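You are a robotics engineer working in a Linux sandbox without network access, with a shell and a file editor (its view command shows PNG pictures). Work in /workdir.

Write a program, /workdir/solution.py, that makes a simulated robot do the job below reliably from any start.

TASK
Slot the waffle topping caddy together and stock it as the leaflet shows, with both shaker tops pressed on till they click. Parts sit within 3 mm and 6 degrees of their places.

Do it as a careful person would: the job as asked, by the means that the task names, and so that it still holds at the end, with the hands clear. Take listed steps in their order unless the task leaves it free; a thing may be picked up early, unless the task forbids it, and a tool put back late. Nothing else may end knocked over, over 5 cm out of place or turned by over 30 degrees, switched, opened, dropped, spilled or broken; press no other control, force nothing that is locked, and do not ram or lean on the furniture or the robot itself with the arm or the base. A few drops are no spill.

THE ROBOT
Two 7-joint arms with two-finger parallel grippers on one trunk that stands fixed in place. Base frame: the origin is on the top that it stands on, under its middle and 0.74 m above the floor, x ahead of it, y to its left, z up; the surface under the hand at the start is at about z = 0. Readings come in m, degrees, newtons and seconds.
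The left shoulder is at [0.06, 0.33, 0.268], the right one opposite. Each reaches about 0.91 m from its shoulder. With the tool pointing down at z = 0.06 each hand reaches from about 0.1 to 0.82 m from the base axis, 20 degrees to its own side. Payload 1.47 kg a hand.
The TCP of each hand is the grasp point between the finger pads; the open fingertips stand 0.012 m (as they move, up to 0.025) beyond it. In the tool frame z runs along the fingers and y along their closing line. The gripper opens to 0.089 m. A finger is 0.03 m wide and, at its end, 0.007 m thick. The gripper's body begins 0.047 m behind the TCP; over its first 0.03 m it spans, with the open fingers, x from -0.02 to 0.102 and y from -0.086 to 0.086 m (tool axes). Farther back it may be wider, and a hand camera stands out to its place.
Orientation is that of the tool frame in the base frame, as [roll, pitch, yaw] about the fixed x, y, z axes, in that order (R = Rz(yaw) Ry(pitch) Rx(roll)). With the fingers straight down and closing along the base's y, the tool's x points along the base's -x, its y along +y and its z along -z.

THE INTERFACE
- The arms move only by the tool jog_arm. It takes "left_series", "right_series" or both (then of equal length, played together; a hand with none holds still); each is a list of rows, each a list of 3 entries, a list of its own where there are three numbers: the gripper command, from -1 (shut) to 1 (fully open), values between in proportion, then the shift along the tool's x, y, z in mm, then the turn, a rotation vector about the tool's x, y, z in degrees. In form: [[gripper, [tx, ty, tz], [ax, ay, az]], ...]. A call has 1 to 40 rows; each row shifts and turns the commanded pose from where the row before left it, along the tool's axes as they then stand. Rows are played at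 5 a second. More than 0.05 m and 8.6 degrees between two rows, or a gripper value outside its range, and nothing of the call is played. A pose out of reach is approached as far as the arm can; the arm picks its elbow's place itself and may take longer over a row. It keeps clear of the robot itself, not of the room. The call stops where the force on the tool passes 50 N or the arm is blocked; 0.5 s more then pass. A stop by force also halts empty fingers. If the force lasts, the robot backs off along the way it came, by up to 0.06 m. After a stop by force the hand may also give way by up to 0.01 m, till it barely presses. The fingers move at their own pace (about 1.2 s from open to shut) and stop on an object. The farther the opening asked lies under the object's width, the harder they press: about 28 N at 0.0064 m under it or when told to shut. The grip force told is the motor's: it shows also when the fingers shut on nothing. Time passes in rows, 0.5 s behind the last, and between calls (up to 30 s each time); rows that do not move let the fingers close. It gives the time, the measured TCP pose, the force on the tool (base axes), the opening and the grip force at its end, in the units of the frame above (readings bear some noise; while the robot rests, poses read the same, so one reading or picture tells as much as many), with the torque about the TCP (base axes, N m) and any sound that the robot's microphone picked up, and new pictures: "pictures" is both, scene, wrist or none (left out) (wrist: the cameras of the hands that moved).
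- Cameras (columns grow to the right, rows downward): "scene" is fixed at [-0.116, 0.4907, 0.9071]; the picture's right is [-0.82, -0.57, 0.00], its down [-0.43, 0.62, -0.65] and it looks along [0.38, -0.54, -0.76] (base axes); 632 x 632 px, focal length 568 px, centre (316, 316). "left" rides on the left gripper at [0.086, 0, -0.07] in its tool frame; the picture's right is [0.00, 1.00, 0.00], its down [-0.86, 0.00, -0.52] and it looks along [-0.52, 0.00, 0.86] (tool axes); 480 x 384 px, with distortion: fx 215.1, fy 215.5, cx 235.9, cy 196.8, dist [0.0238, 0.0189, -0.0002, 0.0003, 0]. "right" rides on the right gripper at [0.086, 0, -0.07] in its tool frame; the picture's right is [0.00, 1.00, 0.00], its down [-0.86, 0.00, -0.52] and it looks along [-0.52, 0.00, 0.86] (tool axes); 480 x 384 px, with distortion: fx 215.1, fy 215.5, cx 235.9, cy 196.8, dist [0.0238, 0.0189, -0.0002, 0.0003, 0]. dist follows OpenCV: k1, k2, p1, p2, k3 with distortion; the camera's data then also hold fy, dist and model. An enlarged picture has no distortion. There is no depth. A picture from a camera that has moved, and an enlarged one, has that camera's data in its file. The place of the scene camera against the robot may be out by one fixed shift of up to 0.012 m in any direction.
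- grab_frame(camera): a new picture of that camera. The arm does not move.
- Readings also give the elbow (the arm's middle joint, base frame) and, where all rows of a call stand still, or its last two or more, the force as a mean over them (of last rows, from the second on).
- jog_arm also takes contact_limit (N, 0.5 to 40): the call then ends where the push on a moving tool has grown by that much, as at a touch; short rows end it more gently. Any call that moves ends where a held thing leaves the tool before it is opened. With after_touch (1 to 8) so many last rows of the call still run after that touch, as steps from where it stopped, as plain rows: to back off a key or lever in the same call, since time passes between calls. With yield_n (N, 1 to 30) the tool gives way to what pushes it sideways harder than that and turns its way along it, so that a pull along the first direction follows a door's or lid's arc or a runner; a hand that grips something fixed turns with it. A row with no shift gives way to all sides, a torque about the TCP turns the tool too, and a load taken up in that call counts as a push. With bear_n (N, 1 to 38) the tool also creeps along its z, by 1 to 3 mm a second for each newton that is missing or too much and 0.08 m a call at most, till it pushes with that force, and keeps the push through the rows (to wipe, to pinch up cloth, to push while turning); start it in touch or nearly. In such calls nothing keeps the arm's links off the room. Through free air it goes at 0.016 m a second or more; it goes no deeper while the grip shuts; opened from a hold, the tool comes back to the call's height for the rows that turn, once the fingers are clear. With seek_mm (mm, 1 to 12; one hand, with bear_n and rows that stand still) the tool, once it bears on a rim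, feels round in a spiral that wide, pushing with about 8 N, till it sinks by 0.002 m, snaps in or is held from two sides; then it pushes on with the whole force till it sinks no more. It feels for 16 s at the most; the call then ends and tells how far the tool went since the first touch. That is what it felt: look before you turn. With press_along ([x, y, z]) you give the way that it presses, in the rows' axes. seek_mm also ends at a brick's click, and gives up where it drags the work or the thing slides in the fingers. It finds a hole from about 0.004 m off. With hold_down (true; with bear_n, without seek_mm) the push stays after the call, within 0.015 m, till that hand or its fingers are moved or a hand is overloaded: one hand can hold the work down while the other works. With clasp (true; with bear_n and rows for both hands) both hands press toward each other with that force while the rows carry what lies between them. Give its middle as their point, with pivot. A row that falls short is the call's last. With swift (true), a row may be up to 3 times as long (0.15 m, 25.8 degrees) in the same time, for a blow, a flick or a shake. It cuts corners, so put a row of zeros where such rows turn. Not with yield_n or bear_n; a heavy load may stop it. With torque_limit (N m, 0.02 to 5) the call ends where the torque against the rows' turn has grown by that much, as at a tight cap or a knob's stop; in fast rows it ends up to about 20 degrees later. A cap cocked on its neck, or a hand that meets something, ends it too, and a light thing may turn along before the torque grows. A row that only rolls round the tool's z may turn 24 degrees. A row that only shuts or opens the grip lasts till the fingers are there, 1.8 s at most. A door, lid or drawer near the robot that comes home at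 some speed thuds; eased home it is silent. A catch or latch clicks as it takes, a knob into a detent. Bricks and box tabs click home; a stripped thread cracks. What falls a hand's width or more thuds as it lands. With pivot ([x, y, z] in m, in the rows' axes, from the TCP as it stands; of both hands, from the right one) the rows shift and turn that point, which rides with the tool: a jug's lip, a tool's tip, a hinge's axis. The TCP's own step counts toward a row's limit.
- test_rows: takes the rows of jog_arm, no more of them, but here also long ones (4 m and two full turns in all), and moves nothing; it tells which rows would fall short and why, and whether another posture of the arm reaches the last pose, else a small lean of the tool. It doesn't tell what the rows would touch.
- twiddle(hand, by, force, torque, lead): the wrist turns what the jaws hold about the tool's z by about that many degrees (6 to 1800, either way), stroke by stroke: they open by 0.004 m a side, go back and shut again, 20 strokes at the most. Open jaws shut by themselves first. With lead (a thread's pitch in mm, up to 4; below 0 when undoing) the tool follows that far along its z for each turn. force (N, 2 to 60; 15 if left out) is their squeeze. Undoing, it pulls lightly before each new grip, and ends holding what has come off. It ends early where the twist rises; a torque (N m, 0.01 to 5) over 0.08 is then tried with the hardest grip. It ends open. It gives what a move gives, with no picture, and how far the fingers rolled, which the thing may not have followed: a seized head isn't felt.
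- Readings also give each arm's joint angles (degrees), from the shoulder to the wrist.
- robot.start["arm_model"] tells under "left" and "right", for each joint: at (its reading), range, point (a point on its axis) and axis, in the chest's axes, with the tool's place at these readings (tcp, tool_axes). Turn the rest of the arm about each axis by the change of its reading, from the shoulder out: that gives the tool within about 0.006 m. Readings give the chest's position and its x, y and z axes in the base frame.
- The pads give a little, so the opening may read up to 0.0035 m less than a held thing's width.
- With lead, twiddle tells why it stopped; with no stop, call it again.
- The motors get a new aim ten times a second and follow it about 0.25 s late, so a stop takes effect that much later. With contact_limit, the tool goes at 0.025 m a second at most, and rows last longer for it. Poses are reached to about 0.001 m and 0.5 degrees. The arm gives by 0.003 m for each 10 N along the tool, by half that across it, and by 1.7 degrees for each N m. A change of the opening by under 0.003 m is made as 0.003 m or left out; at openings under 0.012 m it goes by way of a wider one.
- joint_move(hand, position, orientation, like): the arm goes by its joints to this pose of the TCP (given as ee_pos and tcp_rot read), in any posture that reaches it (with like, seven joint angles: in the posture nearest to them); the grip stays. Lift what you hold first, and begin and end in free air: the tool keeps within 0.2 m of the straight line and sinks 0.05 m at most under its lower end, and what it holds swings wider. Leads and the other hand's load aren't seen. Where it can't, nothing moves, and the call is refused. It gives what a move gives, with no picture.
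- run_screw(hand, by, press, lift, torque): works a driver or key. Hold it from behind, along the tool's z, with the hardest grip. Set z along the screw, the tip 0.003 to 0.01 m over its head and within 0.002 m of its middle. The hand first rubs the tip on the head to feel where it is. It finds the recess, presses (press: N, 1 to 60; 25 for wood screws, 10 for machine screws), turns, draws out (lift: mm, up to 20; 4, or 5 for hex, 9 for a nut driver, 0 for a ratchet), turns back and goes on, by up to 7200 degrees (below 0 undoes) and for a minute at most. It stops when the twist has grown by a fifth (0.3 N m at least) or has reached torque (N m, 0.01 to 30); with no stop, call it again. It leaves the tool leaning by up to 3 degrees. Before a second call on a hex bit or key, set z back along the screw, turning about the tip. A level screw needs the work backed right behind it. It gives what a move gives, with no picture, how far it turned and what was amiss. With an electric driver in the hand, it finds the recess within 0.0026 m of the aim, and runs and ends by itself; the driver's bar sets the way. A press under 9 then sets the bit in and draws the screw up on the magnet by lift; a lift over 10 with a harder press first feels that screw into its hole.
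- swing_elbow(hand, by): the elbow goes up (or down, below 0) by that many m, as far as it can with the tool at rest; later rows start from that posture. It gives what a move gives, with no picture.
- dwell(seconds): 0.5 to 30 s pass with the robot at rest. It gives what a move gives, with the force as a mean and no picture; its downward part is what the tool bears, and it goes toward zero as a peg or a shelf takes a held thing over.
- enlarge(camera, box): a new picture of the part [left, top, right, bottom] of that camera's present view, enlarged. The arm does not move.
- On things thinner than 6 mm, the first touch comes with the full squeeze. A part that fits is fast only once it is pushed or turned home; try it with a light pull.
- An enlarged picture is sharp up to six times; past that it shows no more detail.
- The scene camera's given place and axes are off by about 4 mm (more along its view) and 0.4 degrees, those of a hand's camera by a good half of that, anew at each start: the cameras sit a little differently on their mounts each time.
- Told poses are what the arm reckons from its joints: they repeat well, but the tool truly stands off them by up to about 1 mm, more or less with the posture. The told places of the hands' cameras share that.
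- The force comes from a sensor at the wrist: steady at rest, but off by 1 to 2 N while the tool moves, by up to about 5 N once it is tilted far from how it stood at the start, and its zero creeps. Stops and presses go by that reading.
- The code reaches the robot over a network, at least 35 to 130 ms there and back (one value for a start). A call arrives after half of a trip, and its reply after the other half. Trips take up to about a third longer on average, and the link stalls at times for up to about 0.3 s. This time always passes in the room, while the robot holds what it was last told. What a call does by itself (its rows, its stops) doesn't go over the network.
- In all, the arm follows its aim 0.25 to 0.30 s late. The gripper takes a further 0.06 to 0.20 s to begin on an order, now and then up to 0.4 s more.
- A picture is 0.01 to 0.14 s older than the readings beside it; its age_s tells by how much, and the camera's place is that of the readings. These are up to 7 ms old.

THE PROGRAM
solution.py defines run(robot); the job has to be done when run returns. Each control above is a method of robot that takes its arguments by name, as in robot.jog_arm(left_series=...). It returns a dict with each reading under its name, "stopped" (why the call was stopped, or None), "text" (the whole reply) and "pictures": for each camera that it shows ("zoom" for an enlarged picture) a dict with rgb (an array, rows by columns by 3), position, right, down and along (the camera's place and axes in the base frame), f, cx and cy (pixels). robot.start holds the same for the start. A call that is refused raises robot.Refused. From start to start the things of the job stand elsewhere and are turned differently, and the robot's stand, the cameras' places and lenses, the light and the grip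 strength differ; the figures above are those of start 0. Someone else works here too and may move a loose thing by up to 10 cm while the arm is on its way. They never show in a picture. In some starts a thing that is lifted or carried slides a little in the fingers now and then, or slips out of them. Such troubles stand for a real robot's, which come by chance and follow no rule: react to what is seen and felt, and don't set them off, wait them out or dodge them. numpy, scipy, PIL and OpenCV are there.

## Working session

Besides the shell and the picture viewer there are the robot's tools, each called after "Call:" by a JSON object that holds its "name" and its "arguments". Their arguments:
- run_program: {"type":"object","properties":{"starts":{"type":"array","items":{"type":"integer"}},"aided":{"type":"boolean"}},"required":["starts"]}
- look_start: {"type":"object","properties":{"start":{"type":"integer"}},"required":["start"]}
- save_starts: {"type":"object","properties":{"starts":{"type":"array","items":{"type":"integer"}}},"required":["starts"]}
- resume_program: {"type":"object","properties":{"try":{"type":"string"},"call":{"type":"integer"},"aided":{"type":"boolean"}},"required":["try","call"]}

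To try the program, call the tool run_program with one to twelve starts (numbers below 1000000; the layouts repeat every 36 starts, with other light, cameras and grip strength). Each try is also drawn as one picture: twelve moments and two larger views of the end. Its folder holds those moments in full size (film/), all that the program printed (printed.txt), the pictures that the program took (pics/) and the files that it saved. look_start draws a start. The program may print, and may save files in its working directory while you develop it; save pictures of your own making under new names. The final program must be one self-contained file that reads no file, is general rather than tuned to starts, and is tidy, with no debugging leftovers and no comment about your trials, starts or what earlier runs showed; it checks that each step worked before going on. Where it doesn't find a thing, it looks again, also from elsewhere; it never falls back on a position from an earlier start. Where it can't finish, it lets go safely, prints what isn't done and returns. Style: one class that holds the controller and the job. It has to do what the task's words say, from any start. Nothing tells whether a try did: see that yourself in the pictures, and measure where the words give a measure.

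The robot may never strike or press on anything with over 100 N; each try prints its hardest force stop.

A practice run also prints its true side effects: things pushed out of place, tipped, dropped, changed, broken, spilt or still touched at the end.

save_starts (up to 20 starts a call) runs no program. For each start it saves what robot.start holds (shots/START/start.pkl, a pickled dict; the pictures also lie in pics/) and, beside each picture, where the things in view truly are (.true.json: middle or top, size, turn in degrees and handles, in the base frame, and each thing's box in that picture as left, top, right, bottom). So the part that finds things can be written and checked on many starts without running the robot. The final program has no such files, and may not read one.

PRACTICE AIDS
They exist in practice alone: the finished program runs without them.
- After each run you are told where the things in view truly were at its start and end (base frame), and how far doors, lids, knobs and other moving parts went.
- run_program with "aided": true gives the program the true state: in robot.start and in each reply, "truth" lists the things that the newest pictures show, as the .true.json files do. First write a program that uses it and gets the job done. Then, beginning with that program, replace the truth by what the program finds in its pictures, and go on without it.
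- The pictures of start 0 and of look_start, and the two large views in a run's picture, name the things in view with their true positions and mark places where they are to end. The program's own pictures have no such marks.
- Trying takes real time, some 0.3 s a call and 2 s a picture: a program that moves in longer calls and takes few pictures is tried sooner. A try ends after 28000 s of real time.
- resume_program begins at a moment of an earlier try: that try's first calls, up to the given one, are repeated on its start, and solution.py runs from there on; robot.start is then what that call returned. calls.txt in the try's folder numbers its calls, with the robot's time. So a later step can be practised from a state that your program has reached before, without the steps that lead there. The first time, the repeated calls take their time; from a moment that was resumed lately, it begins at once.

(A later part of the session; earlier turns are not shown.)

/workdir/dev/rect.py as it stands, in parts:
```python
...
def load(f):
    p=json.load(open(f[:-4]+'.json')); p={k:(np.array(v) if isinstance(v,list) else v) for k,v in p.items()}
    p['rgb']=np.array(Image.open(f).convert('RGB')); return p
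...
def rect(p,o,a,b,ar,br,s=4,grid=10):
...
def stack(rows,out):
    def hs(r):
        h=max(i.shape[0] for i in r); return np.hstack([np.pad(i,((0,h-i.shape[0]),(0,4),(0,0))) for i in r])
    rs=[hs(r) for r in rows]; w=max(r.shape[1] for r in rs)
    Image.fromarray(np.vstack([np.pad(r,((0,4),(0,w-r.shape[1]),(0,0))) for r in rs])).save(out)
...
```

View /workdir/tmp/a.png

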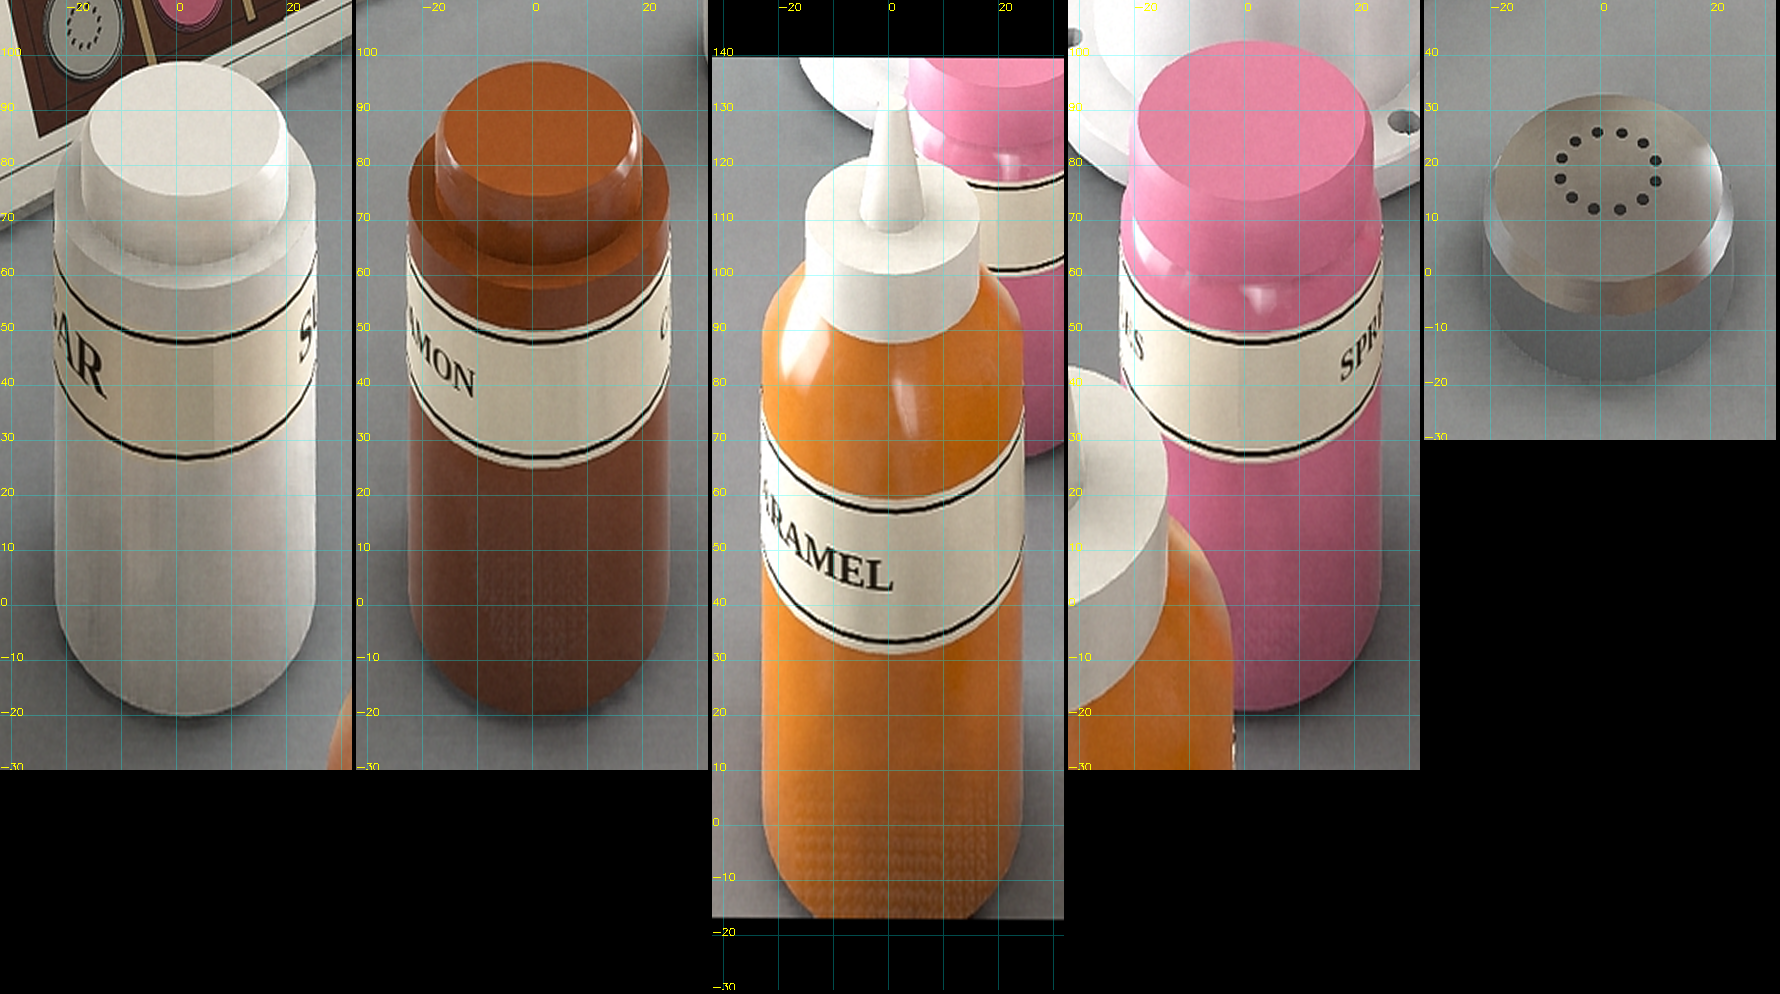

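View /workdir/tmp/b.png

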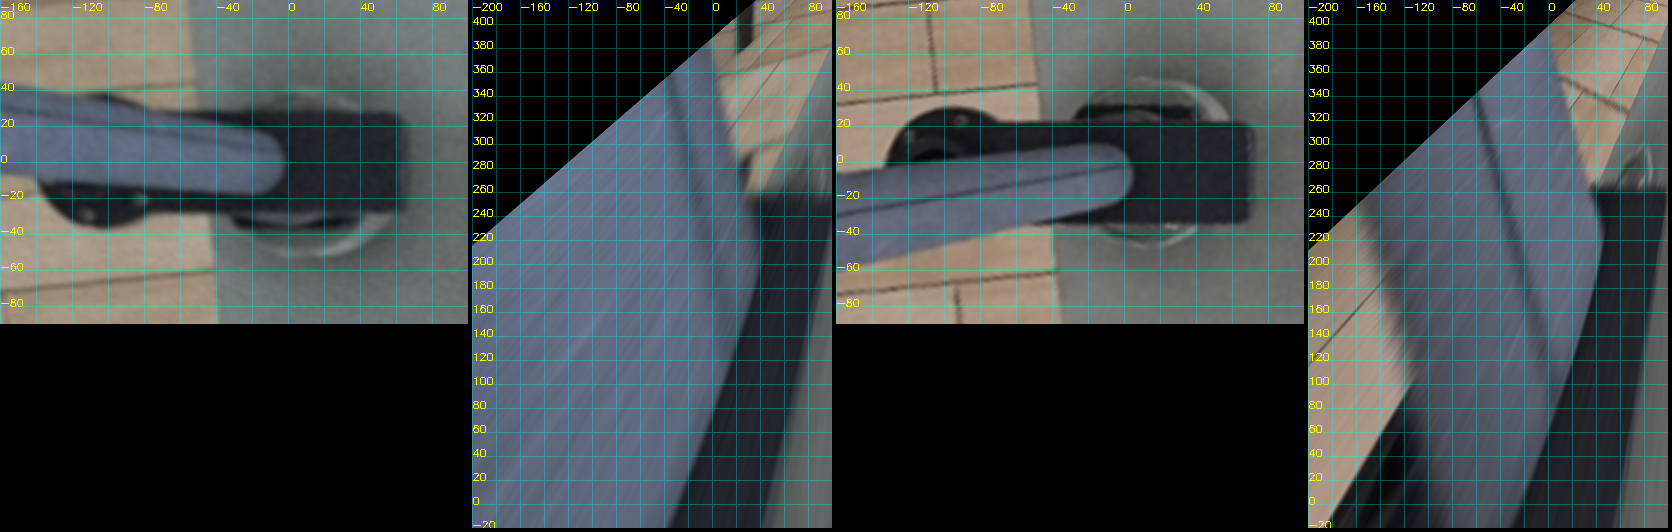

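```bash
cd /workdir
cat > solution.py <<'E'
import numpy as np, pickle, time
from scipy.spatial.transform import Rotation as Ro
def ori(yaw,tilt): return Ro.from_euler('ZXY',[yaw,180,-tilt],degrees=True)
def proj(p,X):
    d=np.array(X)-p['position']; z=d@p['along']
    return p['cx']+p['f']*(d@p['right'])/z, p['cy']+p['f']*(d@p['down'])/z, z
class J:
    def __init__(s,robot): s.robot=robot; s.r=dict(robot.start); s.log=[]; s.g={'left':1,'right':1}
    def pose(s,h): return np.array(s.r[h+'_ee_pos']),Ro.from_euler('xyz',s.r[h+'_tcp_rot'],degrees=True)
    def go(s,h,way,hold=2,show=False):
        p0,R0=s.pose(h); rows=[]
        for p,R in way:
            p=np.array(p,float); w=(R0.inv()*R).as_rotvec(degrees=True); n=int(max(np.linalg.norm(p-p0)/.045,np.linalg.norm(w)/8))+1
            d=(p-p0)/n
            for i in range(n):
                rows.append([s.g[h],list(R0.inv().apply(d)*1000),list(w/n)]); R0=R0*Ro.from_rotvec(w/n,degrees=True)
            p0=p
        rows+=[[s.g[h],[0,0,0],[0,0,0]]]*hold
        for i in range(0,len(rows),40):
            s.r=s.robot.jog_arm(**{h+'_series':rows[i:i+40]},pictures='none')
            if s.r['stopped']: print('STOP',s.r['stopped'])
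        p,R=s.pose(h)
        if show: print(np.round((p-way[-1][0])*1000,1),np.round((R*way[-1][1].inv()).as_rotvec(degrees=True),2),s.r[h+'_contact_force'],s.r[h+'_finger_gap'])
    def jm(s,h,p,R,like): s.r=s.robot.joint_move(hand=h,position=list(p),orientation=list(R.as_euler('xyz',degrees=True)),like=like)
    def shot(s,h,tag,box=None):
        a=s.robot.enlarge(camera=h,box=box)['pictures']['zoom'] if box else s.robot.grab_frame(camera=h)['pictures'][h]
        s.log.append((tag,h,{k:v for k,v in s.r.items() if k not in('pictures','text')},a)); return a
def run(robot):
    j=J(robot); B=np.array([.289,.014,0])
    for h,az,sg in (('left',-54,-1),('right',56,1)):
        j.jm(h,B+[0,0,.3],ori(az-140,0),[sg*az,-20,0,115,0,75,sg*140])
        for d,z,l in ((-140,.24,0),(-70,.24,0),(0,.24,0),(70,.24,0),(140,.24,0),(70,.20,-20),(0,.33,15)):
            y=az+d; w=[(B+[0,0,z],ori(y,l))]
            j.go(h,w,show=True)
            if d==0 and l==0:
                j.go(h,w,show=True); j.go(h,w,show=True); j.go(h,[j.pose(h)],show=True); j.go(h,[j.pose(h)],show=True)
            j.shot(h,'base')
            j.shot(h,'basez',[86,10,386,250])
        j.jm(h,[.3,-sg*.5,.4],ori(-sg*35,0),[-35,-20,0,115,0,75,0])
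    # the right camera looks at the left hand from the side
    j.jm('left',[.42,.17,.3],ori(90,0),[24,-20,0,115,0,75,-114])
    j.jm('right',[.42,-.12,.3],ori(-90,58),[30,-20,0,115,0,75,120])
    for g in (-0.75,0.2,1):
        j.g['left']=g; j.go('left',[j.pose('left')],hold=8,show=True); j.shot('right','hand',[126,40,346,216])
    j.g['left']=-.75; j.go('left',[([.42,.17,.3],ori(0,0))],hold=8); j.shot('right','hand',[126,40,346,216])
    pickle.dump(j.log,open('log.pkl','wb'))
E
```

```text
(no output)
```

Call:
{"name": "run_program", "arguments": {"starts": [0]}}

```text
start 0: the program ran to its end; ended at 82 s after 64 calls; force stops 0; side effects: none; picture: runs/010_start0/film.png
truly, at the start (base frame, m): cross divider middle [0.408, 0.213, 0.028], turned -67.0 degrees; cross divider middle [0.459, 0.235, 0.028], turned -67.0 degrees; handle board middle [0.509, 0.256, 0.072], turned -67.0 degrees; toppings sign middle [0.221, 0.202, 0.022], turned 80.0 degrees; sugar shaker middle [0.411, -0.317, 0.043], turned -29.0 degrees; cinnamon shaker middle [0.344, -0.169, 0.043], turned 159.0 degrees; strawberry sauce bottle middle [0.142, -0.195, 0.065], turned 1.0 degrees; caramel sauce bottle middle [0.3, -0.275, 0.065], turned -114.0 degrees; sprinkles jar middle [0.201, -0.283, 0.044], turned -165.0 degrees; blueberry jar middle [0.161, -0.016, 0.044], turned -93.0 degrees; shaker top middle [0.409, 0.058, 0.009], turned -13.0 degrees; shaker top middle [0.432, -0.14, 0.009], turned 33.0 degrees; divider rest middle [0.459, 0.235, 0.011], turned -67.0 degrees; leaflet middle [0.6, -0.309, 0.133], turned -94.0 degrees; caddy base middle [0.289, 0.014, 0.024], turned -93.0 degrees; scrap tray middle [0.433, 0.571, 0.015], turned -93.0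 degrees
truly, at the end (base frame, m): cross divider middle [0.408, 0.213, 0.028], turned -67.0 degrees; cross divider middle [0.459, 0.235, 0.028], turned -67.0 degrees; handle board middle [0.509, 0.256, 0.072], turned -67.0 degrees; toppings sign middle [0.221, 0.202, 0.022], turned 80.0 degrees; sugar shaker middle [0.411, -0.317, 0.043], turned -29.0 degrees; cinnamon shaker middle [0.344, -0.169, 0.043], turned 159.0 degrees; strawberry sauce bottle middle [0.142, -0.195, 0.065], turned 1.0 degrees; caramel sauce bottle middle [0.3, -0.275, 0.065], turned -114.0 degrees; blueberry jar middle [0.161, -0.016, 0.044], turned -93.0 degrees; shaker top middle [0.409, 0.058, 0.009], turned -13.0 degrees; shaker top middle [0.432, -0.14, 0.009], turned 33.0 degrees; divider rest middle [0.459, 0.235, 0.011], turned -67.0 degrees; leaflet middle [0.6, -0.309, 0.133], turned -94.0 degrees; caddy base middle [0.289, 0.014, 0.024], turned -93.0 degrees
[0.8 0.8 0.4] [-0.07  0.12 -0.1 ] [-0.2, 0.1, 0.1] 0.0887
[-0.1  0.2  0.5] [-0.14 -0.03  0.1 ] [-0.2, 0.0, 0.0] 0.0887
[ 0.1  0.1 -0.2] [-0.08 -0.06  0.1 ] [-0.2, -0.1, -0.1] 0.0887
[ 0.   0.1 -0.2] [-0.08 -0.06  0.  ] [-0.1, 0.0, -0.1] 0.0887
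[-0.2 -0.1  0.5] [ 0.32  0.24 -0.  ] [-0.2, 0.2, 0.1] 0.0887
[-0.1  0.   0. ] [0. 0. 0.] [-0.1, 0.0, 0.1] 0.0887
[0. 0. 0.] [0. 0. 0.] [0.0, 0.1, 0.0] 0.0887
[-0.6 -0.2 -0.6] [-0.32  0.01  0.  ] [-0.1, 0.1, 0.2] 0.0887
[0.9 0.7 0.2] [ 0.2  -0.01  0.1 ] [0.1, -0.1, -0.1] 0.0887
[-0.9 -0.2  0.3] [-0.03  0.1   0.  ] [-0.1, -0.1, -0.2] 0.0887
[-0.3 -0.4 -0.1] [ 0.06 -0.08 -0.03] [0.0, 0.1, 0.0] 0.0887
[-0.2 -0.9 -0.3] [0. 0. 0.] [0.1, 0.3, 0.1] 0.0887
[ 0.   0.2 -0.2] [-0.12 -0.07 -0.  ] [0.0, 0.3, 0.3] 0.0887
[0.4 1.  0.2] [0.06 0.08 0.1 ] [0.1, 0.2, 0.4] 0.0887
[-0.1 -0.9 -0.1] [ 0.06  0.08 -0.  ] [0.0, 0.2, 0.6] 0.0887
[0.  0.6 0. ] [ 0.06  0.08 -0.  ] [-0.2, 0.2, 0.2] 0.0887
[0. 0. 0.] [0. 0. 0.] [-0.1, 0.1, 0.1] 0.0887
[0. 0. 0.] [0. 0. 0.] [-0.1, 0.3, 0.2] 0.0887
[-0.6 -0.4 -0.3] [0.02 0.14 0.  ] [0.0, -0.2, 0.1] 0.0887
[ 0.7  0.  -0.4] [-0.01 -0.32 -0.  ] [-0.1, 0.0, 0.1] 0.0887
[-0.1  0.3  0.5] [-0.27  0.03 -0.03] [-0.1, 0.5, 0.2] 0.0887
[-0.2 -0.4  0.5] [0.3  0.26 0.1 ] [0.0, 0.4, 0.4] 0.0887
[ 0.  -0.1 -0.1] [-0.   0.1 -0.1] [-0.1, 0.1, 0.1] 0.0116
[ 0.   0.  -0.1] [0. 0. 0.] [0.1, -0.1, 0.2] 0.0536
[0. 0. 0.] [0. 0. 0.] [0.1, 0.1, 0.2] 0.0887
```

```bash
cd /workdir/dev; cat > hand.py <<'E'
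from rect import *
from scipy.spatial.transform import Rotation as Ro
log=pickle.load(open('/workdir/runs/010_start0/log.pkl','rb'))
ims=[]
for i,(tag,h,r,p) in enumerate([l for l in log if l[0]=='hand']):
    R=Ro.from_euler('xyz',r['left_tcp_rot'],degrees=True).as_matrix()
    if i==2: continue
    ims.append(rect(p,r['left_ee_pos'],R[:,1] if i<3 else R[:,0],-R[:,2],(-80,80) if i<3 else(-50,115),(-35,165),s=3.8))
stack([ims],'/workdir/tmp/a.png')
E
python3 hand.py
```

```text
(no output)
```

View /workdir/tmp/a.png

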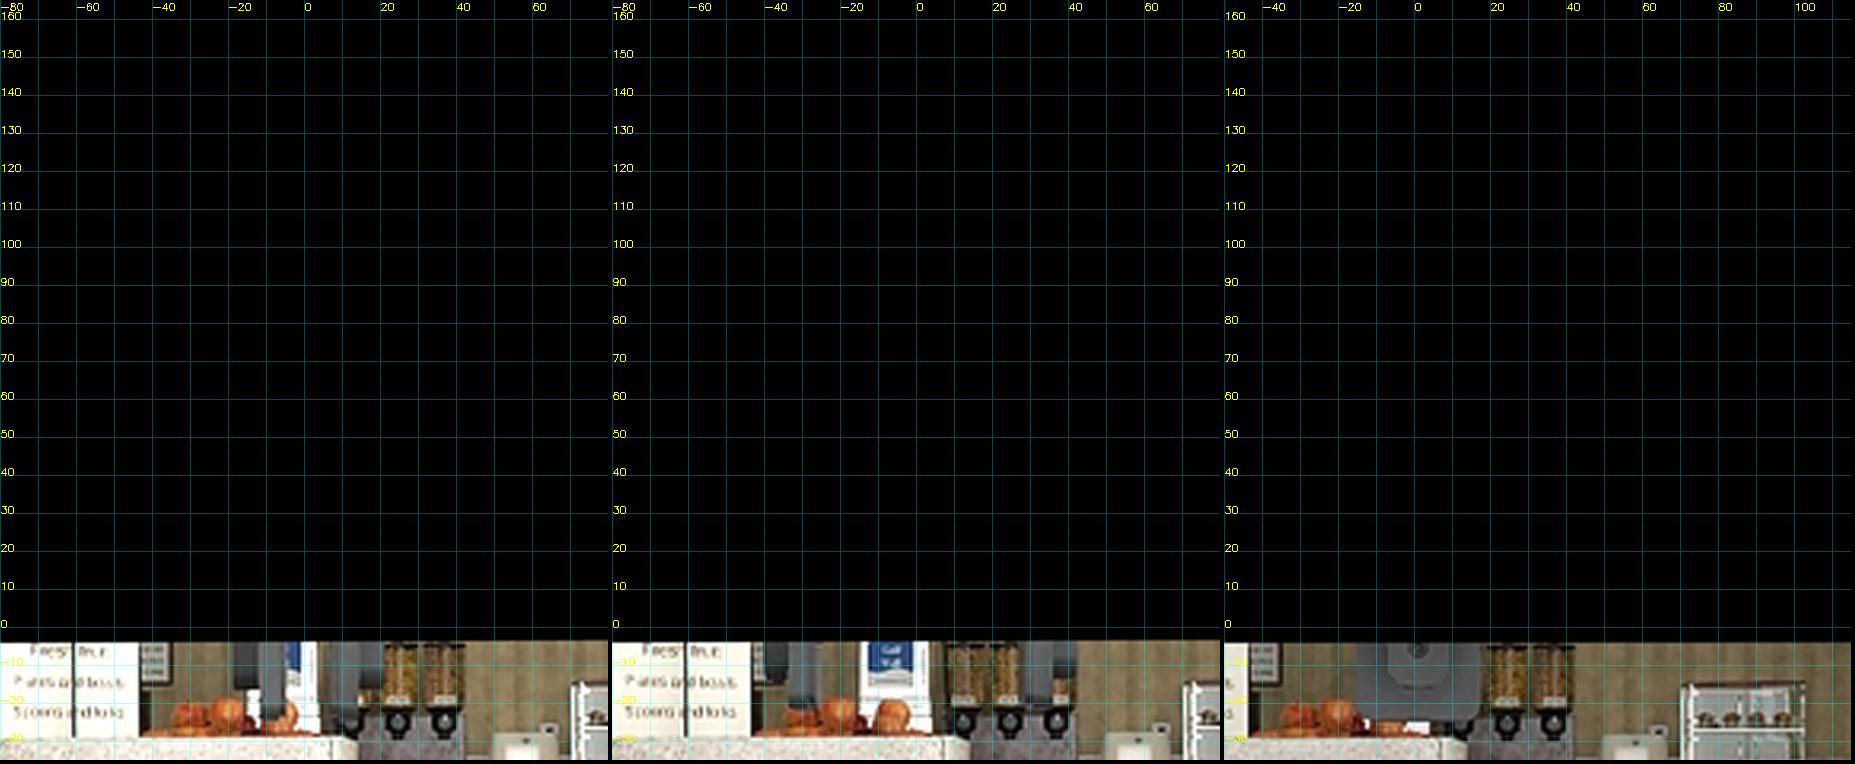

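```bash
cd /workdir; python3 - <<'E'
s=open('solution.py').read()
s=s[:s.index('def run(robot)')]+'''def run(robot):
    j=J(robot)
    j.jm('left',[.42,.17,.22],ori(90,0),[24,-20,0,115,0,75,-114])
    j.jm('right',[.42,-.12,.34],ori(-90,50),[30,-20,0,115,0,75,120])
    for g in (-0.75,0.2):
        j.g['left']=g; j.go('left',[j.pose('left')],hold=8); j.shot('right','hand',[126,40,346,216])
    j.g['left']=-.75; j.go('left',[([.42,.17,.22],ori(0,0))],hold=8); j.shot('right','hand',[126,40,346,216])
    pickle.dump(j.log,open('log.pkl','wb'))
    j.jm('right',[.42,-.4,.34],ori(0,0),[0,-20,0,115,0,75,0])
    j.jm('left',[.29,.05,.3],ori(0,0),[50,-20,0,115,0,75,-50])
    p0,R0=j.pose('left'); c=np.zeros(3)
    def step(d,n=1,hold=0,**k):
        nonlocal c
        j.r=robot.jog_arm(left_series=[[-.75,[x/n for x in d],[0,0,0]]]*n+[[-.75,[0,0,0],[0,0,0]]]*hold,pictures='none',**k); c=c+d
        p,R=j.pose('left'); print(d,n,hold,'err',np.round(R0.inv().apply(p-p0)*1000-c,1),np.round((R0.inv()*R).as_rotvec(degrees=True),1),j.r['time_s'])
    step([0,0,100],4); step([0,0,0]); step([0,0,20],4); step([0,0,5],5); step([0,0,0],1,5)
    for i in range(4): step([0.3,0,0])
    for i in range(4): step([-0.3,0,0])
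    for i in range(4): step([0,0.3,0])
    for i in range(4): step([0,-0.3,0])
    step([0,0,5],5); step([0,0,5],5,contact_limit=3); step([0,0,-5],1); step([0,0,5],5); step([0,0,10],10); step([0,0,-20],2); step([0,0,20],10)
'''
open('solution.py','w').write(s)
E
```

```text
(no output)
```

Call:
{"name": "run_program", "arguments": {"starts": [0]}}

```text
start 0: the program ran to its end; ended at 60 s after 38 calls; force stops 0; side effects: none; picture: runs/011_start0/film.png
truly, at the start (base frame, m): cross divider middle [0.408, 0.213, 0.028], turned -67.0 degrees; cross divider middle [0.459, 0.235, 0.028], turned -67.0 degrees; handle board middle [0.509, 0.256, 0.072], turned -67.0 degrees; toppings sign middle [0.221, 0.202, 0.022], turned 80.0 degrees; sugar shaker middle [0.411, -0.317, 0.043], turned -29.0 degrees; cinnamon shaker middle [0.344, -0.169, 0.043], turned 159.0 degrees; strawberry sauce bottle middle [0.142, -0.195, 0.065], turned 1.0 degrees; caramel sauce bottle middle [0.3, -0.275, 0.065], turned -114.0 degrees; sprinkles jar middle [0.201, -0.283, 0.044], turned -165.0 degrees; blueberry jar middle [0.161, -0.016, 0.044], turned -93.0 degrees; shaker top middle [0.409, 0.058, 0.009], turned -13.0 degrees; shaker top middle [0.432, -0.14, 0.009], turned 33.0 degrees; divider rest middle [0.459, 0.235, 0.011], turned -67.0 degrees; leaflet middle [0.6, -0.309, 0.133], turned -94.0 degrees; caddy base middle [0.289, 0.014, 0.024], turned -93.0 degrees; scrap tray middle [0.433, 0.571, 0.015], turned -93.0 degrees
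truly, at the end (base frame, m): cross divider middle [0.408, 0.213, 0.028], turned -67.0 degrees; cross divider middle [0.459, 0.235, 0.028], turned -67.0 degrees; handle board middle [0.509, 0.256, 0.072], turned -67.0 degrees; toppings sign middle [0.221, 0.202, 0.022], turned 80.0 degrees; sugar shaker middle [0.411, -0.317, 0.043], turned -29.0 degrees; cinnamon shaker middle [0.344, -0.169, 0.043], turned 159.0 degrees; strawberry sauce bottle middle [0.142, -0.195, 0.065], turned 1.0 degrees; caramel sauce bottle middle [0.3, -0.275, 0.065], turned -114.0 degrees; sprinkles jar middle [0.201, -0.283, 0.044], turned -165.0 degrees; blueberry jar middle [0.161, -0.016, 0.044], turned -93.0 degrees; shaker top middle [0.409, 0.058, 0.009], turned -13.0 degrees; shaker top middle [0.432, -0.14, 0.009], turned 33.0 degrees; caddy base middle [0.289, 0.014, 0.024], turned -93.0 degrees; divider rest middle [0.459, 0.235, 0.011], turned -67.0 degrees; leaflet middle [0.6, -0.309, 0.133], turned -94.0 degrees
[0, 0, 100] 4 0 err [ 0.8  1.  -0.7] [-0.1  0.   0.1] 30.0
[0, 0, 0] 1 0 err [ 0.8  0.5 -0.7] [-0.3  0.2 -0. ] 30.8
[0, 0, 20] 4 0 err [ 1.3  0.9 -0.6] [-0.3  0.1 -0. ] 32.2
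[0, 0, 5] 5 0 err [ 1.3  0.5 -0.9] [-0.3  0.2 -0. ] 33.8
[0, 0, 0] 1 5 err [ 1.3  0.5 -1. ] [-0.3  0.2 -0. ] 35.6
[0.3, 0, 0] 1 0 err [ 1.   0.5 -1. ] [-0.3  0.2 -0. ] 36.4
[0.3, 0, 0] 1 0 err [ 0.7  0.5 -1. ] [-0.3  0.2 -0. ] 37.2
[0.3, 0, 0] 1 0 err [ 0.4  0.5 -1. ] [-0.3  0.2 -0. ] 38.0
[0.3, 0, 0] 1 0 err [ 0.1  0.5 -1. ] [-0.3  0.2 -0. ] 38.9
[-0.3, 0, 0] 1 0 err [ 0.4  0.5 -1. ] [-0.3  0.2 -0. ] 39.7
[-0.3, 0, 0] 1 0 err [ 0.7  0.5 -1. ] [-0.3  0.2 -0. ] 40.5
[-0.3, 0, 0] 1 0 err [ 1.   0.5 -1. ] [-0.3  0.2 -0. ] 41.3
[-0.3, 0, 0] 1 0 err [ 1.3  0.5 -1. ] [-0.3  0.2 -0. ] 42.1
[0, 0.3, 0] 1 0 err [ 0.6  1.  -0.8] [-0.3  0.2 -0. ] 42.9
[0, 0.3, 0] 1 0 err [ 0.7  0.7 -0.8] [-0.3  0.2 -0. ] 43.7
[0, 0.3, 0] 1 0 err [ 0.7  0.4 -0.8] [-0.3  0.2 -0. ] 44.5
[0, 0.3, 0] 1 0 err [ 1.3  0.9 -0.9] [-0.3  0.2 -0. ] 45.3
[0, -0.3, 0] 1 0 err [ 1.3  1.2 -0.9] [-0.3  0.2 -0. ] 46.1
[0, -0.3, 0] 1 0 err [ 0.8  0.6 -0.9] [-0.3  0.2 -0. ] 47.0
[0, -0.3, 0] 1 0 err [ 0.8  1.1 -0.8] [-0.3  0.2 -0. ] 47.8
[0, -0.3, 0] 1 0 err [ 0.8  1.4 -0.8] [-0.3  0.2 -0. ] 48.6
[0, 0, 5] 5 0 err [ 1.   1.1 -0.9] [-0.3  0.1 -0. ] 50.2
[0, 0, 5] 5 0 err [ 1.   1.1 -0.7] [-0.3  0.2  0.1] 51.8
[0, 0, -5] 1 0 err [ 1.1  1.  -0.7] [-0.4  0.2 -0. ] 52.6
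[0, 0, 5] 5 0 err [ 1.3  1.5 -0.8] [-0.3  0.1 -0. ] 54.2
[0, 0, 10] 10 0 err [ 1.5  1.2 -0.9] [-0.3  0.2 -0. ] 56.8
[0, 0, -20] 2 0 err [ 1.2  0.6 -1. ] [-0.4  0.2  0.1] 57.8
[0, 0, 20] 10 0 err [ 1.3  1.4 -0.8] [-0.3  0.2 -0. ] 60.4
```

```bash
cd /workdir/dev; sed -i 's/010_start0/011_start0/; /if i==2: continue/d; s/i<3/i<2/g' hand.py; python3 hand.py
```

```text
(no output)
```

View /workdir/tmp/a.png

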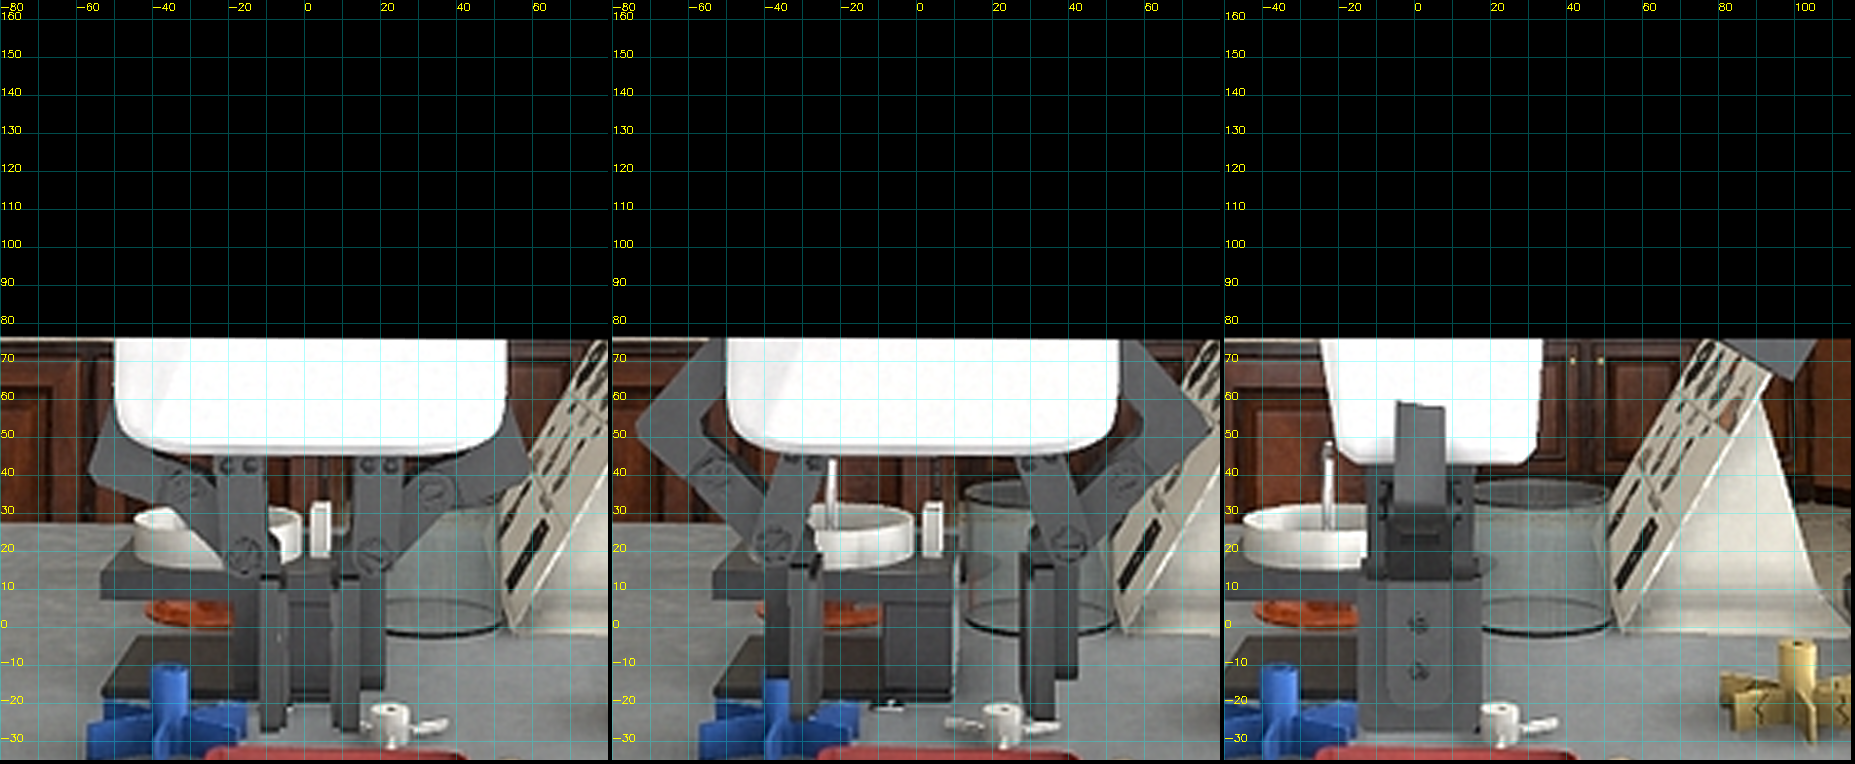

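```bash
cd /workdir
python3 - <<'E'
s=open('solution.py').read()
s=s[:s.index('def run(robot)')]+'''def run(robot):
    j=J(robot); h='right'
    j.jm(h,[.40,.058,.25],ori(0,0),[50,-20,0,115,0,75,50])
    j.go(h,[([.40,.058,.12],ori(0,0))],hold=5)
    p=j.shot(h,'x'); u,v,z=proj(p,[.409,.058,.017]); box=[int(u-50),int(v-40),int(u+50),int(v+40)]
    c=np.zeros(3)
    def step(d,n=1,hold=1,pre=()):
        nonlocal c
        j.r=robot.jog_arm(right_series=[[1,list(x),[0,0,0]] for x in pre]+[[1,[x/n for x in d],[0,0,0]]]*n+[[1,[0,0,0],[0,0,0]]]*hold,pictures='none'); c=c+d+np.sum(list(pre)+[[0,0,0]],0)
        j.shot(h,(c.copy(),d,len(pre)),box)
    step([0,0,0])
    for ax in ([1,0,0],[0,1,0]):
        for sg in (1,-1):
            for i in range(6): step(list(np.array(ax)*.3*sg))
    for i in range(4): step([0,0,1.],2)
    for ax in ([1,0,0],[0,1,0]):
        for sg in (1,-1):
            for i in range(3): step([0,0,8],2,pre=[np.array(ax)*.3*sg+[0,0,-8],[0,0,0]])
    pickle.dump(j.log,open('log.pkl','wb'))
'''
open('solution.py','w').write(s)
E
cat > dev/db.py <<'E'
from rect import *
import glob
log=pickle.load(open(sorted(glob.glob('/workdir/runs/*'))[-1]+'/log.pkl','rb'))[1:]
for i,(tag,h,r,p) in enumerate(log):
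    g=cv2.GaussianBlur(p['rgb'].astype(np.float32).mean(2),(0,0),1); bh=cv2.morphologyEx(g,cv2.MORPH_BLACKHAT,np.ones((21,21)))
    n,lab,st,ce=cv2.connectedComponentsWithStats((bh>35).astype(np.uint8))
    k=[q for q in range(1,n) if 40<st[q,4]<250 and max(st[q,2:4])<20]; c=ce[k]; c=c[np.linalg.norm(c-np.median(c,0),axis=1)<70]
    d=p['along']+p['right']*((c[:,:1]+.5-p['cx'])/p['f'])+p['down']*((c[:,1:]+.5-p['cy'])/p['f'])
    X=(p['position']+d*((.017-p['position'][2])/d[:,2:])).mean(0)*1000
    e=np.array(r['right_ee_pos'])*1000; cmd=tag[0]*[1,-1,-1]
    if i==0: X0,e0=X,e
    print(i,len(c),'cmd',np.round(cmd,1),'told',np.round(e-e0,1),'seen obj shift',np.round((X-X0)[:2],2),r['right_tcp_rot'],r['right_joint angles'])
E
```

```text
(no output)
```

Call:
{"name": "run_program", "arguments": {"starts": [0]}}

```text
start 0: the program ran to its end; ended at 60 s after 85 calls; force stops 0; side effects: none; picture: runs/012_start0/film.png
truly, at the start (base frame, m): cross divider middle [0.408, 0.213, 0.028], turned -67.0 degrees; cross divider middle [0.459, 0.235, 0.028], turned -67.0 degrees; handle board middle [0.509, 0.256, 0.072], turned -67.0 degrees; toppings sign middle [0.221, 0.202, 0.022], turned 80.0 degrees; sugar shaker middle [0.411, -0.317, 0.043], turned -29.0 degrees; cinnamon shaker middle [0.344, -0.169, 0.043], turned 159.0 degrees; strawberry sauce bottle middle [0.142, -0.195, 0.065], turned 1.0 degrees; caramel sauce bottle middle [0.3, -0.275, 0.065], turned -114.0 degrees; sprinkles jar middle [0.201, -0.283, 0.044], turned -165.0 degrees; blueberry jar middle [0.161, -0.016, 0.044], turned -93.0 degrees; shaker top middle [0.409, 0.058, 0.009], turned -13.0 degrees; shaker top middle [0.432, -0.14, 0.009], turned 33.0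 degrees; divider rest middle [0.459, 0.235, 0.011], turned -67.0 degrees; leaflet middle [0.6, -0.309, 0.133], turned -94.0 degrees; caddy base middle [0.289, 0.014, 0.024], turned -93.0 degrees; scrap tray middle [0.433, 0.571, 0.015], turned -93.0 degrees
truly, at the end (base frame, m): cross divider middle [0.408, 0.213, 0.028], turned -67.0 degrees; cross divider middle [0.459, 0.235, 0.028], turned -67.0 degrees; handle board middle [0.509, 0.256, 0.072], turned -67.0 degrees; toppings sign middle [0.221, 0.202, 0.022], turned 80.0 degrees; sugar shaker middle [0.411, -0.317, 0.043], turned -29.0 degrees; cinnamon shaker middle [0.344, -0.169, 0.043], turned 159.0 degrees; strawberry sauce bottle middle [0.142, -0.195, 0.065], turned 1.0 degrees; caramel sauce bottle middle [0.3, -0.275, 0.065], turned -114.0 degrees; sprinkles jar middle [0.201, -0.283, 0.044], turned -165.0 degrees; blueberry jar middle [0.161, -0.016, 0.044], turned -93.0 degrees; shaker top middle [0.409, 0.058, 0.009], turned -13.0 degrees; shaker top middle [0.432, -0.14, 0.009], turned 33.0 degrees; caddy base middle [0.289, 0.014, 0.024], turned -93.0 degrees; divider rest middle [0.459, 0.235, 0.011], turned -67.0 degrees; scrap tray middle [0.433, 0.571, 0.015], turned -93.0 degrees; leaflet middle [0.6, -0.309, 0.133], turned -94.0 degrees
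```

```bash
cd /workdir/dev; python3 db.py
```

```text
0 12 cmd [ 0. -0. -0.] told [0. 0. 0.] seen obj shift [0. 0.] [-179.9, 0.3, 0.0] [48.3, 16.0, 0.4, 115.4, 0.2, 48.7, 48.5]
1 12 cmd [ 0.3 -0.  -0. ] told [0. 0. 0.] seen obj shift [ 0. -0.] [-179.9, 0.3, 0.0] [48.3, 16.0, 0.4, 115.4, 0.2, 48.7, 48.5]
2 12 cmd [ 0.6 -0.  -0. ] told [0. 0. 0.] seen obj shift [ 0.01 -0.  ] [-179.9, 0.3, 0.0] [48.3, 16.0, 0.4, 115.4, 0.2, 48.7, 48.5]
3 12 cmd [ 0.9 -0.  -0. ] told [0. 0. 0.] seen obj shift [ 0.01 -0.01] [-179.9, 0.3, 0.0] [48.3, 16.0, 0.4, 115.4, 0.2, 48.7, 48.5]
4 12 cmd [ 1.2 -0.  -0. ] told [0.9 0.8 0. ] seen obj shift [ 0.16 -0.11] [-179.9, 0.3, 0.0] [48.3, 16.2, 0.4, 115.1, 0.2, 48.8, 48.5]
5 12 cmd [ 1.5 -0.  -0. ] told [ 1.4 -0.4  0.1] seen obj shift [-0.14 -0.21] [-179.9, 0.3, 0.0] [48.2, 16.1, 0.4, 115.2, 0.3, 48.8, 48.4]
6 12 cmd [ 1.8 -0.  -0. ] told [ 1.3 -0.4  0. ] seen obj shift [-0.19 -0.26] [-179.9, 0.3, 0.0] [48.2, 16.1, 0.4, 115.2, 0.2, 48.8, 48.4]
7 12 cmd [ 1.5 -0.  -0. ] told [ 1.3 -0.4  0. ] seen obj shift [-0.18 -0.26] [-179.9, 0.3, 0.0] [48.2, 16.1, 0.4, 115.2, 0.3, 48.8, 48.4]
8 12 cmd [ 1.2 -0.  -0. ] told [ 1.3 -0.4  0. ] seen obj shift [-0.2  -0.26] [-179.9, 0.3, 0.0] [48.2, 16.1, 0.4, 115.2, 0.3, 48.8, 48.4]
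9 12 cmd [ 0.9 -0.  -0. ] told [ 0.8  0.6 -0.1] seen obj shift [ 0.05 -0.08] [-179.9, 0.3, 0.0] [48.3, 16.2, 0.4, 115.1, 0.2, 48.8, 48.5]
10 12 cmd [ 0.6 -0.  -0. ] told [0. 0. 0.] seen obj shift [0.   0.01] [-179.8, 0.3, 0.0] [48.3, 16.0, 0.4, 115.4, 0.2, 48.7, 48.5]
11 12 cmd [ 0.3 -0.  -0. ] told [ 0.   0.  -0.1] seen obj shift [0.1  0.03] [-179.9, 0.3, 0.0] [48.3, 16.0, 0.4, 115.4, 0.2, 48.7, 48.5]
12 12 cmd [-0. -0. -0.] told [ 0.   0.  -0.1] seen obj shift [0.12 0.01] [-179.9, 0.3, 0.0] [48.3, 16.0, 0.4, 115.4, 0.2, 48.7, 48.5]
13 12 cmd [-0.  -0.3 -0. ] told [ 0.   0.  -0.1] seen obj shift [0.03 0.  ] [-179.9, 0.3, 0.0] [48.3, 16.0, 0.4, 115.4, 0.2, 48.7, 48.5]
14 12 cmd [-0.  -0.6 -0. ] told [ 0.   0.  -0.1] seen obj shift [0.12 0.01] [-179.9, 0.3, 0.0] [48.3, 16.0, 0.4, 115.4, 0.2, 48.7, 48.5]
15 12 cmd [-0.  -0.9 -0. ] told [-0.7 -0.6  0.1] seen obj shift [-0.12 -0.08] [-179.9, 0.3, 0.0] [48.3, 15.9, 0.5, 115.6, 0.2, 48.6, 48.6]
16 12 cmd [-0.  -1.2 -0. ] told [ 0.  -1.5  0.1] seen obj shift [0.15 0.  ] [-179.9, 0.3, 0.0] [48.2, 15.8, 0.4, 115.7, 0.2, 48.6, 48.4]
17 12 cmd [-0.  -1.5 -0. ] told [ 0.  -1.4  0.1] seen obj shift [0.05 0.06] [-179.9, 0.3, 0.0] [48.2, 15.8, 0.4, 115.7, 0.2, 48.6, 48.5]
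18 12 cmd [-0.  -1.8 -0. ] told [ 0.  -1.4  0.1] seen obj shift [0.13 0.05] [-179.9, 0.3, 0.0] [48.2, 15.8, 0.4, 115.7, 0.2, 48.6, 48.5]
19 12 cmd [-0.  -1.5 -0. ] told [ 0.  -1.4  0.1] seen obj shift [ 0.14 -0.04] [-179.9, 0.3, 0.0] [48.2, 15.8, 0.4, 115.7, 0.2, 48.6, 48.5]
20 12 cmd [-0.  -1.2 -0. ] told [ 0.  -1.4  0.1] seen obj shift [0.05 0.05] [-179.9, 0.3, 0.0] [48.2, 15.8, 0.4, 115.7, 0.2, 48.6, 48.5]
21 12 cmd [-0.  -0.9 -0. ] told [ 0.  -1.4  0.1] seen obj shift [0.05 0.05] [-179.9, 0.3, 0.0] [48.2, 15.8, 0.4, 115.7, 0.2, 48.6, 48.5]
22 12 cmd [-0.  -0.6 -0. ] told [-0.7 -0.5 -0.2] seen obj shift [ 0.09 -0.23] [-179.9, 0.3, 0.0] [48.3, 15.9, 0.5, 115.6, 0.2, 48.6, 48.6]
23 12 cmd [-0.  -0.3 -0. ] told [-0.7 -0.6 -0.1] seen obj shift [ 0.03 -0.16] [-179.9, 0.3, 0.0] [48.3, 15.9, 0.5, 115.6, 0.2, 48.6, 48.6]
24 12 cmd [-0.  0. -0.] told [ 0.3  0.  -0.2] seen obj shift [ 0.09 -0.06] [-179.9, 0.3, 0.0] [48.3, 16.1, 0.5, 115.4, 0.2, 48.7, 48.5]
25 12 cmd [-0.  0. -1.] told [ 0.3  0.  -1.3] seen obj shift [ 0.05 -0.11] [-179.9, 0.3, 0.0] [48.3, 16.1, 0.5, 115.4, 0.2, 48.5, 48.5]
26 12 cmd [-0.  0. -2.] told [ 0.2 -0.2 -2.3] seen obj shift [ 0.07 -0.15] [-179.9, 0.3, 0.0] [48.3, 16.2, 0.5, 115.5, 0.2, 48.4, 48.5]
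27 12 cmd [-0.  0. -3.] told [ 0.   0.  -3.4] seen obj shift [ 0.24 -0.27] [-179.9, 0.3, 0.0] [48.3, 16.3, 0.5, 115.5, 0.2, 48.2, 48.5]
28 12 cmd [-0.  0. -4.] told [ 0.1 -0.2 -4.3] seen obj shift [0.01 0.07] [-179.9, 0.3, 0.0] [48.3, 16.4, 0.5, 115.6, 0.2, 48.1, 48.5]
29 12 cmd [ 0.3  0.  -4. ] told [ 0.2 -0.2 -4.2] seen obj shift [-0.    0.09] [-179.9, 0.3, 0.0] [48.2, 16.4, 0.5, 115.5, 0.2, 48.1, 48.5]
30 12 cmd [ 0.6  0.  -4. ] told [ 0.2 -0.3 -4.2] seen obj shift [-0.01  0.11] [-179.9, 0.3, 0.0] [48.1, 16.4, 0.6, 115.6, 0.2, 48.1, 48.6]
31 12 cmd [ 0.9  0.  -4. ] told [ 1.1  0.2 -3.7] seen obj shift [-0.03  0.01] [-179.9, 0.3, 0.0] [48.0, 16.5, 0.7, 115.3, 0.1, 48.2, 48.5]
32 12 cmd [ 0.6  0.  -4. ] told [ 0.7 -0.1 -3.8] seen obj shift [-0.08  0.01] [-179.9, 0.3, 0.0] [48.0, 16.4, 0.8, 115.4, 0.1, 48.2, 48.6]
33 12 cmd [ 0.3  0.  -4. ] told [ 0.   0.6 -4.3] seen obj shift [ 0.23 -0.12] [-179.9, 0.3, 0.0] [48.0, 16.5, 0.9, 115.5, 0.1, 48.1, 48.7]
34 12 cmd [-0.  0. -4.] told [-0.1  0.4 -4.1] seen obj shift [ 0.27 -0.16] [-179.9, 0.3, 0.0] [47.9, 16.4, 0.9, 115.6, 0.0, 48.1, 48.7]
35 12 cmd [-0.  -0.3 -4. ] told [-0.4  0.1 -3.7] seen obj shift [-0.23 -0.16] [-179.8, 0.3, 0.0] [47.8, 16.3, 1.0, 115.6, 0.0, 48.1, 48.7]
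36 12 cmd [-0.  -0.6 -4. ] told [-0.6 -0.2 -3.9] seen obj shift [-0.26 -0.13] [-179.9, 0.3, 0.0] [47.8, 16.3, 1.1, 115.7, 0.0, 48.1, 48.7]
37 12 cmd [-0.  -0.9 -4. ] told [-0.2 -0.7 -4.2] seen obj shift [0.04 0.03] [-179.9, 0.3, 0.0] [47.6, 16.3, 1.1, 115.7, 0.0, 48.1, 48.7]
38 12 cmd [-0.  -0.6 -4. ] told [-0.4 -0.9 -4.5] seen obj shift [0.01 0.  ] [-179.9, 0.3, 0.0] [47.6, 16.3, 1.2, 115.8, 0.0, 48.0, 48.7]
39 12 cmd [-0.  -0.3 -4. ] told [-0.4  0.  -4. ] seen obj shift [ 0.01 -0.24] [-179.9, 0.3, 0.0] [47.6, 16.4, 1.3, 115.6, -0.1, 48.1, 48.8]
40 12 cmd [-0.  0. -4.] told [ 0.   0.2 -4.5] seen obj shift [ 0.02 -0.27] [-179.9, 0.3, 0.0] [47.5, 16.5, 1.4, 115.5, -0.1, 48.1, 48.8]
```

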